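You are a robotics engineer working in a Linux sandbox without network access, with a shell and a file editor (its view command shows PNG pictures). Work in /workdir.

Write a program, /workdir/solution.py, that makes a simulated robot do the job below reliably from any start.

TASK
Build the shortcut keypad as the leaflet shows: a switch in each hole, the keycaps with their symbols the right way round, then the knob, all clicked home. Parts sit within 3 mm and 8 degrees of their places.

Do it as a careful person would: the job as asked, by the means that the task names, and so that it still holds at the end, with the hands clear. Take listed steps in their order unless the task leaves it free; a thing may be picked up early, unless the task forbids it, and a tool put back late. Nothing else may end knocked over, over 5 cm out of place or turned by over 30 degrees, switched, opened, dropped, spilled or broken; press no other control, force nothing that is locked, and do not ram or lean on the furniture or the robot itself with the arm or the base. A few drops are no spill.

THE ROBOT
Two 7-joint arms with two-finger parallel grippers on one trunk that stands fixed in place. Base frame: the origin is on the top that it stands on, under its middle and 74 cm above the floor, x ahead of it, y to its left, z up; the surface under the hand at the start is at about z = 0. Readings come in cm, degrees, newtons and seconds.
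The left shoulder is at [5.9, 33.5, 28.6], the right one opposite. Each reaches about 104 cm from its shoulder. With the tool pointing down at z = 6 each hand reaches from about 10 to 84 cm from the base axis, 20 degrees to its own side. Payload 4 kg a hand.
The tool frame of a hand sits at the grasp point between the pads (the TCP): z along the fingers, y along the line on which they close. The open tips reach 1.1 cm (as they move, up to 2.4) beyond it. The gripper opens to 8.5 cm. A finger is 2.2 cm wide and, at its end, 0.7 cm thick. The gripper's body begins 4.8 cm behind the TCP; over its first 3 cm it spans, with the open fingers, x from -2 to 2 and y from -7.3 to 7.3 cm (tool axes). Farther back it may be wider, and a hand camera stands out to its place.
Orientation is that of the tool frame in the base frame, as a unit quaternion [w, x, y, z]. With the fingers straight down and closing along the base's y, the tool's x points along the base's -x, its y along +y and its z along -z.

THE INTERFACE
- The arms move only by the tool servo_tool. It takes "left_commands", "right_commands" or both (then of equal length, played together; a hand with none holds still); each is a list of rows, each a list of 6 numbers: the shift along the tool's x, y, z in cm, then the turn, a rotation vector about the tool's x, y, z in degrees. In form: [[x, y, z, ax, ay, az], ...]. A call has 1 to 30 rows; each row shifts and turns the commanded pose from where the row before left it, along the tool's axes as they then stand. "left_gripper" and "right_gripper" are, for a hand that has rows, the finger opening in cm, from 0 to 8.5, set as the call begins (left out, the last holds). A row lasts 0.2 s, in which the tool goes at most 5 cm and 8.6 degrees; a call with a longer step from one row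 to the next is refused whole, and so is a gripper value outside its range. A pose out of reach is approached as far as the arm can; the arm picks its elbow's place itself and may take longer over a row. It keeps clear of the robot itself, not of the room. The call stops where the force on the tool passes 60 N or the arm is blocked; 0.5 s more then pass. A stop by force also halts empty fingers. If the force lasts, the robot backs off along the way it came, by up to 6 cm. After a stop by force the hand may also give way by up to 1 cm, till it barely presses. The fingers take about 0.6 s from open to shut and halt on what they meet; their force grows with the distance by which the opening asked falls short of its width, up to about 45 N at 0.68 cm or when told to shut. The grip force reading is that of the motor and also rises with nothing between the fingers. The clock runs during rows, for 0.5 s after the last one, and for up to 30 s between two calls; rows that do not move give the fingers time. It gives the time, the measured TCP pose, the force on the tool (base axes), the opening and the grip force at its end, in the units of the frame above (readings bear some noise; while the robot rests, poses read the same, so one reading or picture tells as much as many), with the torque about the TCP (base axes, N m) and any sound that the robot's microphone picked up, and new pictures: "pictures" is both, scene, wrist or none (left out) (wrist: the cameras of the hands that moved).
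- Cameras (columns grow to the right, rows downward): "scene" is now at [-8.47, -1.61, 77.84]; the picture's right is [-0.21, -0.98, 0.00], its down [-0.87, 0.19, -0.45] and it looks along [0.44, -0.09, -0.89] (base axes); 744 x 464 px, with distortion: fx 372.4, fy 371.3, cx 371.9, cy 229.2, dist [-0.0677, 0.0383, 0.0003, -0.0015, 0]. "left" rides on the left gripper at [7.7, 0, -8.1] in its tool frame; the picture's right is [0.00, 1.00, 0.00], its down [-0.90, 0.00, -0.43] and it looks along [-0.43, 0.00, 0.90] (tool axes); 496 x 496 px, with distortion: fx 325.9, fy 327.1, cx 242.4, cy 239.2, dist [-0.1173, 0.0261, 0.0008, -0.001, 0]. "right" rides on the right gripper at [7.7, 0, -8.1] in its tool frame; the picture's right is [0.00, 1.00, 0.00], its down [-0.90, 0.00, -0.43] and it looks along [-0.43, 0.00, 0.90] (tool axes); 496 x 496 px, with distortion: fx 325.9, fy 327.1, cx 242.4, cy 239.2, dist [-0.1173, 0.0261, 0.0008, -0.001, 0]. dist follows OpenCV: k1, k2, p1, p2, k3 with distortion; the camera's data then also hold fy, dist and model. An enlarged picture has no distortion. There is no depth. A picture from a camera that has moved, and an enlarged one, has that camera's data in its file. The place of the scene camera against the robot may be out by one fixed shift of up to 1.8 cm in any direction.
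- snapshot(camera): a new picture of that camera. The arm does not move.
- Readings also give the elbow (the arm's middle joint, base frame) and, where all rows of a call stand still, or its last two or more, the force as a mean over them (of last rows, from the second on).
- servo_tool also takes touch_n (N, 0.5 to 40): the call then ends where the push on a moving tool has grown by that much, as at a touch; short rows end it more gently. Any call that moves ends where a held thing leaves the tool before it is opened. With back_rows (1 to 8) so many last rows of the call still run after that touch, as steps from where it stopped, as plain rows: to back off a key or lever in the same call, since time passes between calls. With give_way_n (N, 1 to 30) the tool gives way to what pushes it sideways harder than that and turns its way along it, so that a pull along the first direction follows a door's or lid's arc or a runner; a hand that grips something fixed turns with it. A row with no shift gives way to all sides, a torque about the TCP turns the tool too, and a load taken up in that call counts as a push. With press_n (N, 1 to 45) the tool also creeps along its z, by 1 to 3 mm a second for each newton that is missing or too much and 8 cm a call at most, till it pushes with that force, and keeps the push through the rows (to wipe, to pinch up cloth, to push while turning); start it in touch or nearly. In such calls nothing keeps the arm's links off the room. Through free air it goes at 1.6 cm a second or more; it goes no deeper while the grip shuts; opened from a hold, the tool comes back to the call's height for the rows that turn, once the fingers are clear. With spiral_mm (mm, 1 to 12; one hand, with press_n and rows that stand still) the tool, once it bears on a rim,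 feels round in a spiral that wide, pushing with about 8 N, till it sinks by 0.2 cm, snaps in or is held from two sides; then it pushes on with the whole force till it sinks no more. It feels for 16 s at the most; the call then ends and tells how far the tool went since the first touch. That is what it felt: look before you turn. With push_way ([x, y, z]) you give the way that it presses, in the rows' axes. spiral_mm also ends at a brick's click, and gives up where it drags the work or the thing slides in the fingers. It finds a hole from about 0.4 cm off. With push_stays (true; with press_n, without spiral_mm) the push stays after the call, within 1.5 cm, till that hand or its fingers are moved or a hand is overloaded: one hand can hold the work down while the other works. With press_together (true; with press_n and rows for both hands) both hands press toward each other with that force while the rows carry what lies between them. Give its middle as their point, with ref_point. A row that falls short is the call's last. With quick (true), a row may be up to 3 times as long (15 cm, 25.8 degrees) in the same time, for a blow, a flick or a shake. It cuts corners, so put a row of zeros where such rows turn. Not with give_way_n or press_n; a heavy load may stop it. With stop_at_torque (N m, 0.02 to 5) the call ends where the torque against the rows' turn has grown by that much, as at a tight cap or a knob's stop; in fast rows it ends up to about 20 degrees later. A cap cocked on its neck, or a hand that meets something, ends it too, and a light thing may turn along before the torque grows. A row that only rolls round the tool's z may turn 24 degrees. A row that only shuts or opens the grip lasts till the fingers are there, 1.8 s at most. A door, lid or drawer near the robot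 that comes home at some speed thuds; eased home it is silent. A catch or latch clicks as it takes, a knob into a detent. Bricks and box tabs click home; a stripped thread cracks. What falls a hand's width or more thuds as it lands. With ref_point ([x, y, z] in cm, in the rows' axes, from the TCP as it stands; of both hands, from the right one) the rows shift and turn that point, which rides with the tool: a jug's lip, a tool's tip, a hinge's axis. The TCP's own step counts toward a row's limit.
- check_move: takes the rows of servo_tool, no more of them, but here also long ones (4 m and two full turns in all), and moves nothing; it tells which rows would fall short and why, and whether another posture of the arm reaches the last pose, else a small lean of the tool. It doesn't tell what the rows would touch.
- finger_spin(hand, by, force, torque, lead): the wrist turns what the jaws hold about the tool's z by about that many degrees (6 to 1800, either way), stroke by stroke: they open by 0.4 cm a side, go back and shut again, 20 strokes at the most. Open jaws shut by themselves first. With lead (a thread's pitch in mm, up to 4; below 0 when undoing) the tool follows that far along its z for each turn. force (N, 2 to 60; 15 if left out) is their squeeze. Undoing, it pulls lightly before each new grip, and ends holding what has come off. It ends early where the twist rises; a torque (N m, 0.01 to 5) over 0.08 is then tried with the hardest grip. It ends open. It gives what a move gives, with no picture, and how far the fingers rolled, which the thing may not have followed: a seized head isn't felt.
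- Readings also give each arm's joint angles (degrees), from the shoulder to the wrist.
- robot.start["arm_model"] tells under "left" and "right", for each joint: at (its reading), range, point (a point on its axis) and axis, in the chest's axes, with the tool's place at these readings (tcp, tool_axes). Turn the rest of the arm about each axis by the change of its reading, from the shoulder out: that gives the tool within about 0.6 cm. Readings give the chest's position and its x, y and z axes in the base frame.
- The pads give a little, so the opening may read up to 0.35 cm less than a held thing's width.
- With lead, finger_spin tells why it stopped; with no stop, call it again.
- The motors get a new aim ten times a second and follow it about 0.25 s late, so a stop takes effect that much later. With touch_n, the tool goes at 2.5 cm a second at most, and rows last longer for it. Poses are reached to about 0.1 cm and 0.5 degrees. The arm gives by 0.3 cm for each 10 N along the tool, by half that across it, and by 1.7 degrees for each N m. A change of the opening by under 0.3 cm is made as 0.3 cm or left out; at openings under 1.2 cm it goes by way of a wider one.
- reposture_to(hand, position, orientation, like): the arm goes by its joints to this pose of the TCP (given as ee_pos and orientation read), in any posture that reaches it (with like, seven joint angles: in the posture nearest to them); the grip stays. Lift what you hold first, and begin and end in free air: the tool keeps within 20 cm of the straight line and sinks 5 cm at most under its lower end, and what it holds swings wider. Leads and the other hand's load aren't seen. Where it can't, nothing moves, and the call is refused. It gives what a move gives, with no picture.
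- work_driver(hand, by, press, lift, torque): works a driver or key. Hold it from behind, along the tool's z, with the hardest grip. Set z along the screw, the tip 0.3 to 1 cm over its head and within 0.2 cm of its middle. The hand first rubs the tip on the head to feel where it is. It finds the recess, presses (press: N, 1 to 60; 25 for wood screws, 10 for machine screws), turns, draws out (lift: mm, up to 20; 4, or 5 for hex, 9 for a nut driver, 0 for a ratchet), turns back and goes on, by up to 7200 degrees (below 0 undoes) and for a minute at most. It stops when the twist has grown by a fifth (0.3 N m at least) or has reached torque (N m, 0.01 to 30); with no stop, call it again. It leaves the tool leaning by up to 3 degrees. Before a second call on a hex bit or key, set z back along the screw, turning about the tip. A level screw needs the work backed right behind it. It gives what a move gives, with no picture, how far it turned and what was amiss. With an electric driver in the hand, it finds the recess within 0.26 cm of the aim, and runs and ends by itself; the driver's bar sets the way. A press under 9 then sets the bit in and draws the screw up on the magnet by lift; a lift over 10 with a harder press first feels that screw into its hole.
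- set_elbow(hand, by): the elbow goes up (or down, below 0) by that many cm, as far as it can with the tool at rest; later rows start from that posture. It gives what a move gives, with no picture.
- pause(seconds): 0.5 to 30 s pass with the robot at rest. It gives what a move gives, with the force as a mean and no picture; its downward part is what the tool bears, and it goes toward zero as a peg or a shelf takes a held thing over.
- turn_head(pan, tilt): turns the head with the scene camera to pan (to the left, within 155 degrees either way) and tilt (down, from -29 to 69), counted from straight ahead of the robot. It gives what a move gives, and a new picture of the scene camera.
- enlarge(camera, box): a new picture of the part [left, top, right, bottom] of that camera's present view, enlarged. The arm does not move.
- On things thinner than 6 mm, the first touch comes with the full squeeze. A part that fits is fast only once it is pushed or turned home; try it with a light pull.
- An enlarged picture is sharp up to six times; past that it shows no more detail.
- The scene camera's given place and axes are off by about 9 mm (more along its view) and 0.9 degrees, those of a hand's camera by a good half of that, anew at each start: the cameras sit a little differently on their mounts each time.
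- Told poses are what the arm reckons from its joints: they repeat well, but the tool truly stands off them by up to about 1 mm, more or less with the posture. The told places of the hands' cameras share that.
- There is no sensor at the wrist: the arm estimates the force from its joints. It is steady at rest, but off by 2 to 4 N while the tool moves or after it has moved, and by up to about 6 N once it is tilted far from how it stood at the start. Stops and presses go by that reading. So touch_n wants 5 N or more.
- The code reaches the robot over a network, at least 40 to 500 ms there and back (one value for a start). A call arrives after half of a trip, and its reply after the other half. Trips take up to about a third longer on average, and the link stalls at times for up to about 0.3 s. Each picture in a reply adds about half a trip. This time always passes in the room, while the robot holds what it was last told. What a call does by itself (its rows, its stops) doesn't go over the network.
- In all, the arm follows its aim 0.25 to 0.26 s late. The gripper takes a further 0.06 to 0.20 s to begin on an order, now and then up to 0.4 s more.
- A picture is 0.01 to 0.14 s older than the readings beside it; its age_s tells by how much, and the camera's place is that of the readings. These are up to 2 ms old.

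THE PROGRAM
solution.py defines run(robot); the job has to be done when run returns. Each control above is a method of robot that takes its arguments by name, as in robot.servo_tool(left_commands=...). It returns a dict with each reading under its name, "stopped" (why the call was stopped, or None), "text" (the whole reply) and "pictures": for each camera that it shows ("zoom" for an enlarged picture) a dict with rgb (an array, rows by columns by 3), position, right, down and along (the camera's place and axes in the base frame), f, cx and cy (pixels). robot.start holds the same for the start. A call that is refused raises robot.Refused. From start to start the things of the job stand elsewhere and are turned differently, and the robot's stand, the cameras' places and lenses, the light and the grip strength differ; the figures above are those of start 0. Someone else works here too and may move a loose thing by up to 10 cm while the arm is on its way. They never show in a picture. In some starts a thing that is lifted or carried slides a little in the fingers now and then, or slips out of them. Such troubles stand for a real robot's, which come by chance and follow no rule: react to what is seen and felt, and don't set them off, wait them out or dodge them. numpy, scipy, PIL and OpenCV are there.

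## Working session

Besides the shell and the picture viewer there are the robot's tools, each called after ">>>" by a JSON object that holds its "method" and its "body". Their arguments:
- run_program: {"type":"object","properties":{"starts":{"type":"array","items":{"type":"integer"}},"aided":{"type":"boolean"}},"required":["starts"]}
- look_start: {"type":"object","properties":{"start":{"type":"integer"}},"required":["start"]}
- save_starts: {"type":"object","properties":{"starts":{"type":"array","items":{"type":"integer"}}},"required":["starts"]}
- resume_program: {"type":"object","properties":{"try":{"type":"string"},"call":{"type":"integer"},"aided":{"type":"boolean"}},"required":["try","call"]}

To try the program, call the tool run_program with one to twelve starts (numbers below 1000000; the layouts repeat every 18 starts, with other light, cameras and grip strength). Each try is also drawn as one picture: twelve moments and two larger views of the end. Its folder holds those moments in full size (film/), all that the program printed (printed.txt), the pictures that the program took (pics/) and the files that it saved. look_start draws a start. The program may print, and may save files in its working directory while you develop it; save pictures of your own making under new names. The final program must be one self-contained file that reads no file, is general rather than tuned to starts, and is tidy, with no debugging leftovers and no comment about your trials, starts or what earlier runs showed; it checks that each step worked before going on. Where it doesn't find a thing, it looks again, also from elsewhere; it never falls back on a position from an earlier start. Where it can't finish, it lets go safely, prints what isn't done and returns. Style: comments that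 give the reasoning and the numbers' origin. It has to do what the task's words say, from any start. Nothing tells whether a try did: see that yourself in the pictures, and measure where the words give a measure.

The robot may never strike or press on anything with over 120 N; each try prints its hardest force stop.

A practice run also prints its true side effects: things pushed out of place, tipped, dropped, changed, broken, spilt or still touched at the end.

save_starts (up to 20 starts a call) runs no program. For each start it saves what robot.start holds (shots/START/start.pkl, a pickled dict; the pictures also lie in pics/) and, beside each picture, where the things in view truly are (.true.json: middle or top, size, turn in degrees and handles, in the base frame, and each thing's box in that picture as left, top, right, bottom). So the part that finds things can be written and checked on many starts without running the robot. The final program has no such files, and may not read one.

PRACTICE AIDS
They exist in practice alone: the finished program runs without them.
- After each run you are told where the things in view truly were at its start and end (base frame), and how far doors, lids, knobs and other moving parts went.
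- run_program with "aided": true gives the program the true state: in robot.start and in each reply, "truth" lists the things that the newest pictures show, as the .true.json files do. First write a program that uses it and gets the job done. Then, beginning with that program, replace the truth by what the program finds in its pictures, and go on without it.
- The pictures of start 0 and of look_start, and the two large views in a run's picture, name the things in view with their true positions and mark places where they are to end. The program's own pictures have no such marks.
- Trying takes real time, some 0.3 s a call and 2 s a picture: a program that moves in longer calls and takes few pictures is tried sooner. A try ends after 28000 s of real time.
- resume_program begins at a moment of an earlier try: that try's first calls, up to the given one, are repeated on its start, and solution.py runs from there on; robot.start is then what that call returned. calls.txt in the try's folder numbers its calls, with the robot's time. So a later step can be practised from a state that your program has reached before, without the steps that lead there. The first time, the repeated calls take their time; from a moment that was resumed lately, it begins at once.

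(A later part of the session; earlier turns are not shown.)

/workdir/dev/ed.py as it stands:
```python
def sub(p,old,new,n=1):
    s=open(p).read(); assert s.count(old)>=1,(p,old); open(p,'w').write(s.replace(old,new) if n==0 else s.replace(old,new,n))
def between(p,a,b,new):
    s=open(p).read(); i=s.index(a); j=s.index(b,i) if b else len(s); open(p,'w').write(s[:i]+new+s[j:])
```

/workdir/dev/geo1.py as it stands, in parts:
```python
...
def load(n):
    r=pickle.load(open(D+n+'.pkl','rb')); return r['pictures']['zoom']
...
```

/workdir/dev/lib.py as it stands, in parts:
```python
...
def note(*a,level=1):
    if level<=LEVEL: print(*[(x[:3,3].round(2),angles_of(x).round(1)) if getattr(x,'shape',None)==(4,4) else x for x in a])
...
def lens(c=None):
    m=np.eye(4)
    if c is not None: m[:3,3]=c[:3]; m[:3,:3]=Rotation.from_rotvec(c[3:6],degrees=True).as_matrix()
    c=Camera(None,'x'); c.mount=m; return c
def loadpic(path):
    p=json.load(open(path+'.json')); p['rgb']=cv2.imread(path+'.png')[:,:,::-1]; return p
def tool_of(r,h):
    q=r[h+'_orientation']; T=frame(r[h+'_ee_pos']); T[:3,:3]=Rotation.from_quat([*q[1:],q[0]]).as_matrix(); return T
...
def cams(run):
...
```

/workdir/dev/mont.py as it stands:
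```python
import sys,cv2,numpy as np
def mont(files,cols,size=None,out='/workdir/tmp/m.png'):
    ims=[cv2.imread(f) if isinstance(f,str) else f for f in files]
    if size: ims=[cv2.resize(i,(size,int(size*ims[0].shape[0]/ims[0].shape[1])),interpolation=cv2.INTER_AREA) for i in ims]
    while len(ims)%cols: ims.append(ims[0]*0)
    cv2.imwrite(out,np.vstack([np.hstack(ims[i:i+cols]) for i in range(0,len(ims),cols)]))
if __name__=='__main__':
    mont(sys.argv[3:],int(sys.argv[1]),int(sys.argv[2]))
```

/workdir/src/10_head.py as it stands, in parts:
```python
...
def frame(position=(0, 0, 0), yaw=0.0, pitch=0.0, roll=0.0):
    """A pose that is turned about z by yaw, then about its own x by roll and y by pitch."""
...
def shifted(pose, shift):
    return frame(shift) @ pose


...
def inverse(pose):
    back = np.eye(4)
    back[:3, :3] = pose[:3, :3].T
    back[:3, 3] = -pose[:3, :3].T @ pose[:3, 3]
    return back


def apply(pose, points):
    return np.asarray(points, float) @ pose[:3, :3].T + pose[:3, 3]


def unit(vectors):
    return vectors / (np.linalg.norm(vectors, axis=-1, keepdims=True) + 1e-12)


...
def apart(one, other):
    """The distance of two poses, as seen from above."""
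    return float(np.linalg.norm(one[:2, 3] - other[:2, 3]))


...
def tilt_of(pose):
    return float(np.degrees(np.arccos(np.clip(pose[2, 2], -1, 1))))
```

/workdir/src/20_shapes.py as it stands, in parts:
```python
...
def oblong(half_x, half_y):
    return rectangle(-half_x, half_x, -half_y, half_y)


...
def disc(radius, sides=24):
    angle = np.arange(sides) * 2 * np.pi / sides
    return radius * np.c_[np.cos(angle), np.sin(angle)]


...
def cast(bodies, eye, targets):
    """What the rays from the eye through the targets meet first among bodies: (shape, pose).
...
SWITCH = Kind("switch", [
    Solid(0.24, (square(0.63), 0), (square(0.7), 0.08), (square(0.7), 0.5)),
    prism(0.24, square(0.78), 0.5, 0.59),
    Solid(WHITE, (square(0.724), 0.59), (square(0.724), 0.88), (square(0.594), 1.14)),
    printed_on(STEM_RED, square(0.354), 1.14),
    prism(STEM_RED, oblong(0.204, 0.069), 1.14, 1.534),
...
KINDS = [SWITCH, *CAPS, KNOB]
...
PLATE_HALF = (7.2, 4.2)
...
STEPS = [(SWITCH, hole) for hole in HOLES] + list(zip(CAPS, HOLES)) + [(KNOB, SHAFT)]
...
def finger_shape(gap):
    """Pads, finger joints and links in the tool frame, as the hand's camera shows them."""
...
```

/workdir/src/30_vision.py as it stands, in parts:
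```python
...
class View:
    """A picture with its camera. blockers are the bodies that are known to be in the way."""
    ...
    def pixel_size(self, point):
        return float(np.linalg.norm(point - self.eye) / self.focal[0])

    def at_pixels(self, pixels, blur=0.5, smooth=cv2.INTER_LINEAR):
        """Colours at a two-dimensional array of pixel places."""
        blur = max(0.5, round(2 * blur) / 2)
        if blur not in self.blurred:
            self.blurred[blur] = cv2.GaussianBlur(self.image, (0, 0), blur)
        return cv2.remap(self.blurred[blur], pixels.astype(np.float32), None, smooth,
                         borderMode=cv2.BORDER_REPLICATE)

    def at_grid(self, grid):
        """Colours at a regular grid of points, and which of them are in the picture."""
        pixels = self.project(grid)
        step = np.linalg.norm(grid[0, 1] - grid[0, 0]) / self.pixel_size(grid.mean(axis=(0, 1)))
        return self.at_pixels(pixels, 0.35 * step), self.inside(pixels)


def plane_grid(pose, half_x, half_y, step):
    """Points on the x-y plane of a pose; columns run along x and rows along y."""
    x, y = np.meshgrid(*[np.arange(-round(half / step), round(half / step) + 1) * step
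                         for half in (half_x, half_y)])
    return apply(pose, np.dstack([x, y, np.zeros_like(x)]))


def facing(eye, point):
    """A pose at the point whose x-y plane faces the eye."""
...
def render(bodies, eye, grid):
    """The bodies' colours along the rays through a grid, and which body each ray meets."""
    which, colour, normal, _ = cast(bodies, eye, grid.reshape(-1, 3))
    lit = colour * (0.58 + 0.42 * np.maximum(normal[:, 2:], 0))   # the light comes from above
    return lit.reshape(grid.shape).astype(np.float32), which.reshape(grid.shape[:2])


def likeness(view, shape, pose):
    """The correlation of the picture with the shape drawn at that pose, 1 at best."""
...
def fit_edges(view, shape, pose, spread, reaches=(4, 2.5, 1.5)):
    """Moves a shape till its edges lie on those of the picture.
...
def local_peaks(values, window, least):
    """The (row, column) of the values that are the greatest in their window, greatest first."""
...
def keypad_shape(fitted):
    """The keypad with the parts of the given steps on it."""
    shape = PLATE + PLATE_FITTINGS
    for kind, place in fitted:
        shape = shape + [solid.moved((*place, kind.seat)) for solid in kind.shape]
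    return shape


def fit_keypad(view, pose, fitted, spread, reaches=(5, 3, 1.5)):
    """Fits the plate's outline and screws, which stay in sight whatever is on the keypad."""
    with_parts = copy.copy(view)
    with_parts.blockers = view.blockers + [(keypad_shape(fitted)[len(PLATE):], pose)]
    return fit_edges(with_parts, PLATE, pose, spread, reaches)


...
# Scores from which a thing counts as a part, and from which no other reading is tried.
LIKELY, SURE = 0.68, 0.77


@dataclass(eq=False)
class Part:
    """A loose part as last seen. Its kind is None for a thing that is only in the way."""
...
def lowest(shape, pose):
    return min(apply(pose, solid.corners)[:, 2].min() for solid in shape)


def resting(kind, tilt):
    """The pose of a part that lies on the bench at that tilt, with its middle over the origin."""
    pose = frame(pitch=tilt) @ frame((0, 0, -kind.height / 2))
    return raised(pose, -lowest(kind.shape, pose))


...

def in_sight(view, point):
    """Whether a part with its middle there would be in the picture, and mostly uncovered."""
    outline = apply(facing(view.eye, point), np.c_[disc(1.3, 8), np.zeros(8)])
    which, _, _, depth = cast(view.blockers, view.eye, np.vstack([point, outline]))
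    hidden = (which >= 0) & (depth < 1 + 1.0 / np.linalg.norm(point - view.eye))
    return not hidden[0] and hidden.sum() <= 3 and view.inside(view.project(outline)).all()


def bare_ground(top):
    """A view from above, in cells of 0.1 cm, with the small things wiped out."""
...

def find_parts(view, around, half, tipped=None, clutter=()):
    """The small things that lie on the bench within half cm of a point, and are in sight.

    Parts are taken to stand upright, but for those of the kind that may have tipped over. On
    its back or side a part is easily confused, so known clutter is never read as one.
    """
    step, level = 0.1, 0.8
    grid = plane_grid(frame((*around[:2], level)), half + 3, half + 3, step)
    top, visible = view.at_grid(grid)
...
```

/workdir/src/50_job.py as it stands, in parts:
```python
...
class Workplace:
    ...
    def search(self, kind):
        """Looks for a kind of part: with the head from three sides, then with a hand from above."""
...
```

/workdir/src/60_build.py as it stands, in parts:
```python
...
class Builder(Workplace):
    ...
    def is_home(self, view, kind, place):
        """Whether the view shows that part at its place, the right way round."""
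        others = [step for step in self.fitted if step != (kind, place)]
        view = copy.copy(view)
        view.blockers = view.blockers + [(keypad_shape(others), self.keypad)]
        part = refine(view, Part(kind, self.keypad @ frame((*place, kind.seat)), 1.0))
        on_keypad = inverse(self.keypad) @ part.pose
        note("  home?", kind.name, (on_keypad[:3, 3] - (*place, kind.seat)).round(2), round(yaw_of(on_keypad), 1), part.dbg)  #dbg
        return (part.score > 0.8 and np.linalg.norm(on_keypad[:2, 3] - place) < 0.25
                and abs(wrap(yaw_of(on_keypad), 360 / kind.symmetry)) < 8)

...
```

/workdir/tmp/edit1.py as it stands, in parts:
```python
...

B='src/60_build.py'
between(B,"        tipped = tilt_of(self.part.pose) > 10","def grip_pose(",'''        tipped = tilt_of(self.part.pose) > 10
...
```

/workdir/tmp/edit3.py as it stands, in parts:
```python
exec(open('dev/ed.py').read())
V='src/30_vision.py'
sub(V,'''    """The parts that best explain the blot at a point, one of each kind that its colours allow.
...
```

View /workdir/tmp/m.png

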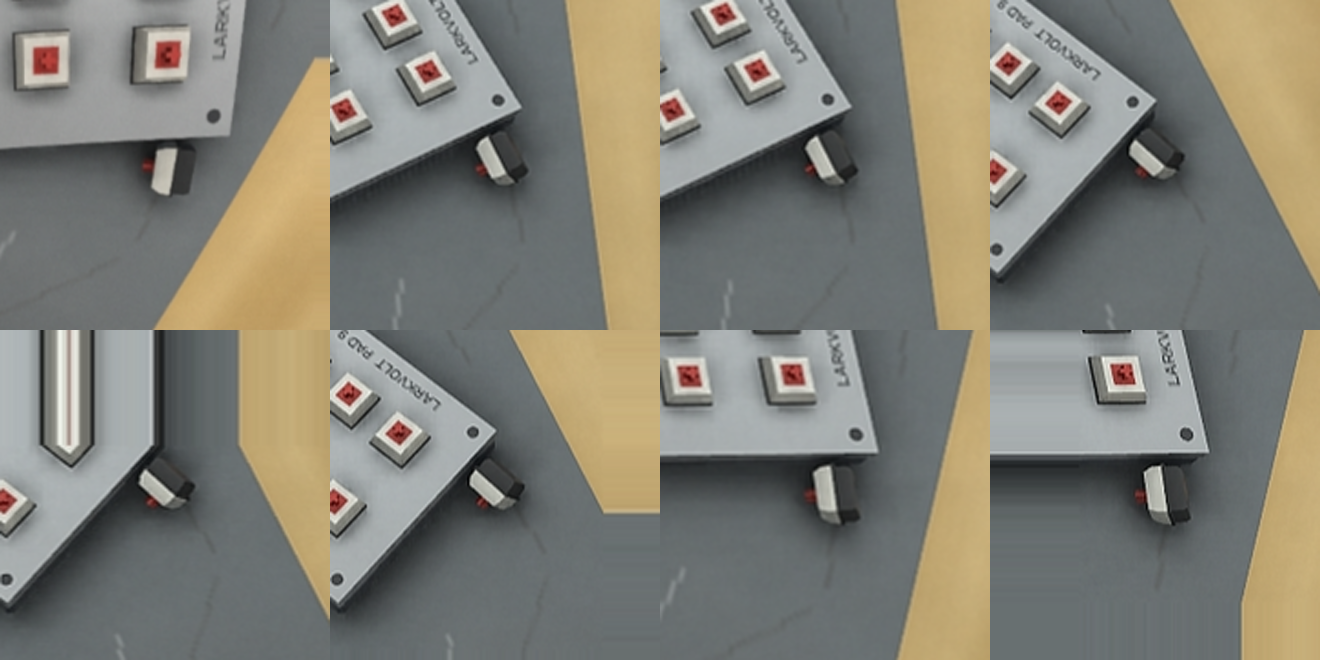

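```bash
cd /workdir && cat > tmp/edit4.py <<'EOF'
exec(open('dev/ed.py').read())
V='src/30_vision.py'
between(V,"def resting(kind, tilt):","def in_sight(",'''def centred(kind, pose):
    """The pose of a part whose middle is at the given one."""
    return pose @ frame((0, 0, -kind.height / 2))


def on_the_bench(kind, tilts):
    """The poses of a part's middle as it rests at these tilts, at every turn."""
    for tilt in tilts:
        height = -lowest(kind.shape, centred(kind, frame(pitch=tilt)))
        for yaw in range(0, 360 // kind.symmetry if tilt in (0, 180) else 360, 15):
            yield frame((0, 0, height), yaw, tilt)


def every_way(kind, height):
    """Poses of a part's middle that are about 20 degrees apart in all directions."""
    for tilt in range(0, 181, 20):
        for yaw in np.linspace(0, 360, int(1 + 17 * np.sin(np.radians(tilt))), endpoint=False):
            for spin in range(0, 360 // kind.symmetry, 18):
                yield frame((0, 0, height), yaw, tilt) @ frame(yaw=spin)


def recognise(view, point, ground, kind, postures):
    """Readings of the blot at a point as that kind of part, best first; none for other colours.

    The part is drawn in each posture and slid over the picture. The score is the share of the
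    blot's difference from the bare ground, a function of a grid, that the drawing accounts for.
    """
    step = float(np.clip(view.pixel_size(point), 0.07, 0.1))
    plane = facing(view.eye, point)
    patch, inner = plane_grid(plane, 2.3, 2.3, step), plane_grid(plane, 1.5, 1.5, step)
    seen = view.at_grid(patch)[0]
    hues = unit(seen[np.linalg.norm(patch - point, axis=2) < 1.5])
    if np.mean(hues @ unit(kind.shape[0].colour) > 0.985) < 0.06:
        return []
    odd = ((seen - ground(patch)) ** 2).sum(axis=2)
    gain = odd - (seen ** 2).sum(axis=2)
    round_blot = (np.linalg.norm(inner - point, axis=2) < 1.5).astype(np.float32)
    blot = cv2.matchTemplate(odd, round_blot, cv2.TM_CCORR).max()
    margin, parts = (len(patch) - len(inner)) // 2, []
    for posture in postures:
        pose = centred(kind, shifted(posture, point - posture[:3, 3]))
        drawn, which = render([(kind.shape, pose)], view.eye, inner)
        mask = (which == 0).astype(np.float32)
        drawn = cv2.GaussianBlur(drawn, (0, 0), 0.7) * (
            mask / (cv2.GaussianBlur(mask, (0, 0), 0.7) + 1e-6))[..., None]
        # The light differs from place to place, but not so much that white passes as black.
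        overlap, power = cv2.matchTemplate(seen, drawn, cv2.TM_CCORR), (drawn ** 2).sum()
        light = np.clip(overlap / power, 0.35 * view.white, 1.8 * view.white)
        score = (cv2.matchTemplate(gain, mask, cv2.TM_CCORR) + light * (2 * overlap - light * power)) / blot
        row, column = np.unravel_index(score.argmax(), score.shape)
        middle = apply(plane, ((column - margin) * step, (row - margin) * step, 0))
        middle = view.at_height(middle, posture[2, 3])
        parts.append(Part(kind, shifted(pose, middle - point), float(score[row, column])))
    return sorted((part for part in parts if part.score > 0.28), key=lambda part: -part.score)


def refine(view, part, spread):
    """The part with its edges fitted, and scored by how well the picture then agrees."""
    shape, pixel = part.kind.shape, view.pixel_size(part.middle)
    reaches = np.maximum(np.array([0.16, 0.1, 0.05]) / pixel, 1.5)
    pose, support = fit_edges(view, shape, part.pose, spread, reaches)
    # The outline says nothing about the symbol's way round.
    turns = [pose @ frame(yaw=yaw) for yaw in range(0, 360 // part.kind.symmetry, 90)]
    scores = [likeness(view, shape, turned) for turned in turns]
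    result = Part(part.kind, turns[np.argmax(scores)], (part.score + support + max(scores)) / 3)
    result.dbg = (round(part.score, 2), round(support, 2), np.round(scores, 2).tolist())  #dbg
    return result


''')
sub(V,'''    def at_pixels(self''','''    def at_height(self, points, height):
        """Where the rays through the points are at that height."""
        rays = points - self.eye
        return self.eye + rays * (height - self.eye[2]) / rays[..., 2:]

    def at_pixels(self''')
sub(V,'''LIKELY, SURE = 0.68, 0.77
''','''LIKELY, SURE = 0.68, 0.77
# The doubt about a reading's pose: upright on the bench, tipped over, or lying anyhow.
UPRIGHT, TIPPED = (0.2, 0.2, 0.03, 6, 0, 0), (0.1, 0.1, 0.1, 3, 3, 3)
ANYHOW = (0.5, 0.5, 0.5, 12, 12, 12)
''')
between(V,"def find_parts(",None,'''def find_blots(view, around, half, known=()):
    """Where the view differs from the bare ground and from the known bodies on it.

    Gives such points within half cm of a point and at its height, the plainest first, and a
    function that gives the colours that were to be expected at a grid.
    """
    step = 0.1
    grid = plane_grid(frame(around), half + 3, half + 3, step)
    top, visible = view.at_grid(grid)
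    drawn, which = render(known, view.eye, grid)
    drawn[which < 0] = (np.median(top[which < 0], axis=0) + 1) / 128
    drawn[which >= 0] *= view.white / 128
    drawn = cv2.GaussianBlur(drawn, (0, 0), 0.6)
    # Dividing by the drawing leaves only the light, the ground's pattern and what is unknown.
    bare = bare_ground(top / drawn) * drawn
    odd = np.linalg.norm(top - bare, axis=2) / (bare.mean(axis=2) + 20)
    heat = cv2.GaussianBlur(np.minimum(odd, 0.7) * visible, (0, 0), 0.55 / step)

    def ground(points):
        cells = (view.at_height(points, around[2]) - grid[0, 0])[..., :2] / step
        return cv2.remap(bare, cells.astype(np.float32), None, cv2.INTER_LINEAR,
                         borderMode=cv2.BORDER_REPLICATE)

    find_blots.dbg = top, bare, heat  #dbg
    points = [grid[peak] for peak in local_peaks(heat, 19, 0.17)]
    return [point for point in points if np.abs(point - around).max() < half], ground


def find_parts(view, around, half, tipped=None, clutter=()):
    """The small things that lie on the bench within half cm of a point, and are in sight.

    Parts are taken to stand upright, but for those of the kind that may have tipped over. On
    its back or side a part is easily confused, so known clutter is never read as one.
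    """
    def refined(readings, spread):
        # A triangle fits its symbol at three turns; only the outline tells them apart.
        for reading in readings[:4]:
            part = refine(view, reading, spread)
            yield part
            if part.score > 0.85:
                return

    blots, ground = find_blots(view, np.r_[around[:2], 0.8], half)
    parts = []
    for point in (point for point in blots if in_sight(view, point)):
        upright = [recognise(view, point, ground, kind, on_the_bench(kind, [0])) for kind in KINDS]
        upright = sorted(filter(None, upright), key=lambda readings: -readings[0].score)
        options = [part for readings in upright[:2] for part in refined(readings, UPRIGHT)]
        if (tipped and all(part.score < SURE or part.kind is tipped for part in options)
                and all(np.linalg.norm(point - thing.middle) > 1.2 for thing in clutter)):
            postures = on_the_bench(tipped, tipped.rests)
            options += refined(recognise(view, point, ground, tipped, postures), TIPPED)
        part = max(options, key=lambda part: part.score, default=None)
        if options: note("   blot", point[:2].round(1), [(o.kind.name[:6], round(tilt_of(o.pose)), round(o.score, 2), o.dbg) for o in sorted(options, key=lambda o: -o.score)[:2]], level=3)  #dbg
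        if part is None or part.score < LIKELY:
            part = Part(None, frame((*point[:2], 0)), 0.0)
        parts.append(part)
    return parts


def find_stray(view, kind, keypad, fitted):
    """A part of that kind that lies on or against the keypad in any posture, or None."""
    hand, built = view.blockers, [(keypad_shape(fitted), keypad)]
    view = copy.copy(view)
    view.blockers = hand + built
    blots, ground = find_blots(view, keypad[:3, 3], 11, built)
    near = oblong(*PLATE_HALF).max(axis=0) + 3.5
    options = []
    for point in blots:
        if (np.abs(apply(inverse(keypad), point)[:2]) > near).any() or cast(hand, view.eye, point[None])[0] >= 0:
            continue
        # The part's middle is about 0.8 cm over what is seen round it.
        beside = point + np.c_[disc(0.9, 12), np.zeros(12)]
        which, _, _, depth = cast(built, view.eye, beside)
        floor = np.where(which < 0, 0, view.eye[2] + (point[2] - view.eye[2]) * depth)
        point = view.at_height(point, np.median(floor) + 0.8)
        readings = recognise(view, point, ground, kind, every_way(kind, point[2]))
        found = [refine(view, reading, ANYHOW) for reading in readings[:12]]
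        options += found
        note("   stray?", point.round(1), [(o.middle.round(1).tolist(), round(tilt_of(o.pose)), round(o.score, 2), o.dbg) for o in sorted(found, key=lambda o: -o.score)[:1]], level=2)  #dbg
    return max((part for part in options if part.score > LIKELY), key=lambda part: part.score, default=None)


''')
sub('src/60_build.py',"frame((*place, kind.seat)), 1.0))","frame((*place, kind.seat)), 1.0), UPRIGHT)")
EOF
python tmp/edit4.py; cat > tmp/t.py <<'EOF'
exec(open('dev/lib.py').read())
LEVEL=3
run='runs/016_start4'; C=cams(run); K=frame((29.32,-8.82,1.6),25.1); ims=[]
s=pickle.load(open('shots/4/start.pkl','rb'))
for n,h,gap in ((371,'left',2.05),(408,'right',6),(411,'right',6),(414,'right',6)):
    v=View(loadpic(f'{run}/pics/{n}_{h}'),C[h]); v.white=220
    tool=v.told@inverse(View(s['pictures'][h],lens()).told)@tool_of(s,h); v.blockers=[(finger_shape(gap),tool)]
    K2,sup=fit_keypad(v,K,STEPS[:8],(.3,.3,.1,2,0,0)); t=time.time()
    p=find_stray(v,SWITCH,K2,STEPS[:8]); print(n,sup,p and (p.middle.round(2),p.score),time.time()-t)
    top,bare,heat=find_blots.dbg
    cv2.imwrite(f'tmp/h{n}.png',np.vstack([top[:,:,::-1],bare[:,:,::-1],np.dstack([heat*500]*3)]).clip(0,255).astype(np.uint8)); ims.append(cv2.imread(f'tmp/h{n}.png'))
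cv2.imwrite('tmp/m.png',np.hstack(ims))
EOF
python tmp/t.py
```

```text
   stray? [ 22.9 -14.8   0.8] [([23.0, -14.7, 0.9], 113, 0.8, (0.5, 0.96, [0.94]))]
371 1.0 (array([ 22.96, -14.7 ,   0.87]), 0.8000594316422932) 1.2159349918365479
   stray? [ 23.  -14.8   0.8] [([22.9, -14.7, 0.8], 104, 0.8, (0.55, 0.97, [0.88]))]
   stray? [ 27.4 -11.5   2.9] []
   stray? [30.1 -6.6  2.7] []
   stray? [25.9 -8.5  2.9] []
   stray? [32.2 -5.6  2.8] []
408 1.0 (array([ 22.88, -14.66,   0.78]), 0.8019918652220461) 3.688854455947876
   stray? [ 23.3 -15.2   0.8] [([23.1, -14.8, 0.8], 108, 0.88, (0.74, 0.96, [0.92]))]
   stray? [ 36.9 -10.4   1.6] []
   stray? [32.5 -9.5  2.4] []
411 0.8387096774193549 (array([ 23.11, -14.84,   0.79]), 0.8752646597997137) 2.24373459815979
   stray? [ 23.2 -14.6   0.8] [([23.0, -14.6, 0.8], 106, 0.79, (0.56, 0.9, [0.91]))]
   stray? [ 29.3 -10.    2.6] []
   stray? [21.6 -7.9  0.8] []
414 0.779467680608365 (array([ 23.04, -14.57,   0.83]), 0.7884216747053988) 2.226419448852539
```

View /workdir/tmp/m.png

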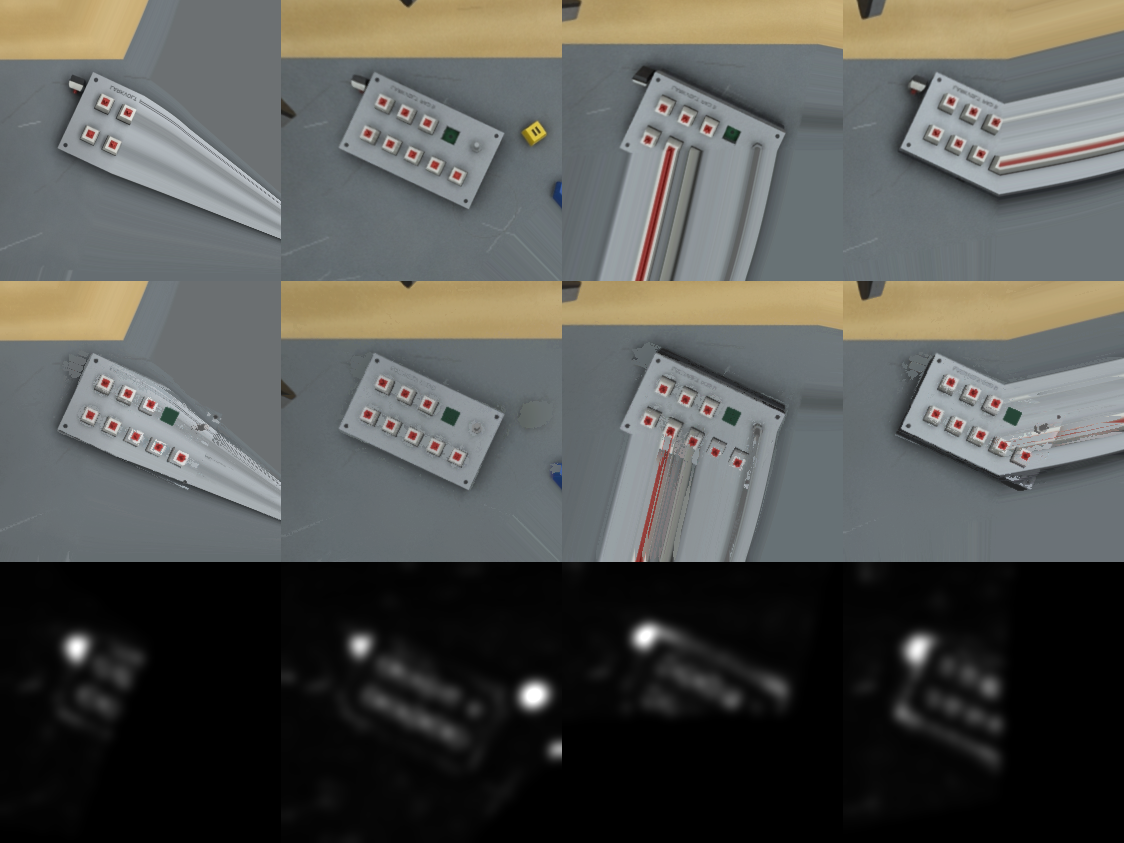

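```bash
cd /workdir && cat > dev/stats.py <<'EOF'
import sys,re,numpy as np,collections
np.set_printoptions(suppress=True,precision=3,linewidth=200)
A=lambda s:np.array(s.split(),float)
R=collections.defaultdict(list)
for run in sys.argv[1:]:
    cur={}; F=collections.Counter()
    for l in open(run+'/log.txt'):
        if '=== step' in l: k=l.split()[-1]; cur={}
        if m:=re.search(r'held \[(.*?)\] \[(.*?)\] moved \[(.*?)\] (\S+)',l): cur.update(moved=A(m[3]),ang=A(m[2]),sup=float(m[4]))
        if (m:=re.search(r'keypad fit \((.*?)\|',l)) and 'touch' not in cur: cur['kz']=A(m[1])[2]-1.6
        if m:=re.search(r' touch \[(.*?)\]',l): cur['touch']=A(m[1])
        if m:=re.search(r'home\? .*?\[(.*?)\] (\S+) \((.*?), (.*?), \[(.*?)\]',l): cur['home']=[float(m[4]),max(map(float,m[5].split(',')))]
        if (m:=re.search(r'pressed (\d+) True \[(.*?)\]',l)) and 'home' in cur and 'touch' in cur:
            F[k[:3],m[1]]+=1; R[k].append([*cur['moved'],cur['ang'][1],cur['sup'],cur['kz'],*cur['touch'],A(m[2])[2],*cur['home']])
    print(run,dict(F))
print('      moved xyz, pitch, sup, kz, touch xyz, pressed z, home sup, like')
for k,v in R.items():
    v=np.array(v); print(k,len(v)); print(' mean',v.mean(0)); print(' std ',v.std(0)); print(' min ',v.min(0)); print(' max ',v.max(0))
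    print(' touch+movedz',(v[:,8]+v[:,2]).std().round(3),'touch-movedz',(v[:,8]-v[:,2]).std().round(3),'with kz',(v[:,8]+v[:,2]+v[:,5]).std().round(3), 'touch-pressed',(v[:,8]-v[:,9]).mean().round(3),(v[:,8]-v[:,9]).std().round(3))
EOF
python dev/stats.py runs/016_start*
```

```text
runs/016_start1 {('swi', '22'): 9}
runs/016_start4 {('swi', '22'): 8}
runs/016_start5 {('swi', '22'): 9, ('key', '22'): 7, ('key', '32'): 2, ('kno', '32'): 1}
runs/016_start6 {('swi', '22'): 9, ('key', '32'): 6, ('key', '22'): 3, ('kno', '32'): 1}
      moved xyz, pitch, sup, kz, touch xyz, pressed z, home sup, like
switch 35
 mean [-0.025  0.056  0.014  0.066  0.917  0.011 -0.021 -0.008  0.121 -0.019  0.928  0.949]
 std  [0.064 0.05  0.051 0.279 0.038 0.02  0.021 0.028 0.027 0.026 0.109 0.013]
 min  [-0.2  -0.08 -0.05 -0.3   0.84 -0.02 -0.09 -0.09  0.07 -0.08  0.69  0.92]
 max  [0.09 0.14 0.24 0.7  0.98 0.07 0.02 0.04 0.18 0.03 1.   0.97]
 touch+movedz 0.05 touch-movedz 0.066 with kz 0.041 touch-pressed 0.139 0.028
keycap 18
 mean [-0.011 -0.034  0.023  0.061  0.888  0.002  0.011 -0.001  0.146 -0.017  0.948  0.961]
 std  [0.052 0.094 0.063 0.695 0.05  0.019 0.023 0.024 0.042 0.034 0.046 0.022]
 min  [-0.14 -0.18 -0.09 -1.4   0.8  -0.03 -0.02 -0.04  0.1  -0.07  0.82  0.91]
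 max  [0.07 0.11 0.11 1.1  0.94 0.03 0.07 0.04 0.25 0.04 1.   0.98]
 touch+movedz 0.044 touch-movedz 0.098 with kz 0.036 touch-pressed 0.163 0.05
knob 2
 mean [ 0.035  0.035  0.02  -0.2    0.91   0.     0.005 -0.01   0.13   0.045  0.655  0.97 ]
 std  [0.005 0.095 0.    0.2   0.    0.    0.005 0.01  0.01  0.005 0.195 0.   ]
 min  [ 0.03 -0.06  0.02 -0.4   0.91  0.    0.   -0.02  0.12  0.04  0.46  0.97]
 max  [0.04 0.13 0.02 0.   0.91 0.   0.01 0.   0.14 0.05 0.85 0.97]
 touch+movedz 0.01 touch-movedz 0.01 with kz 0.01 touch-pressed 0.085 0.015
```

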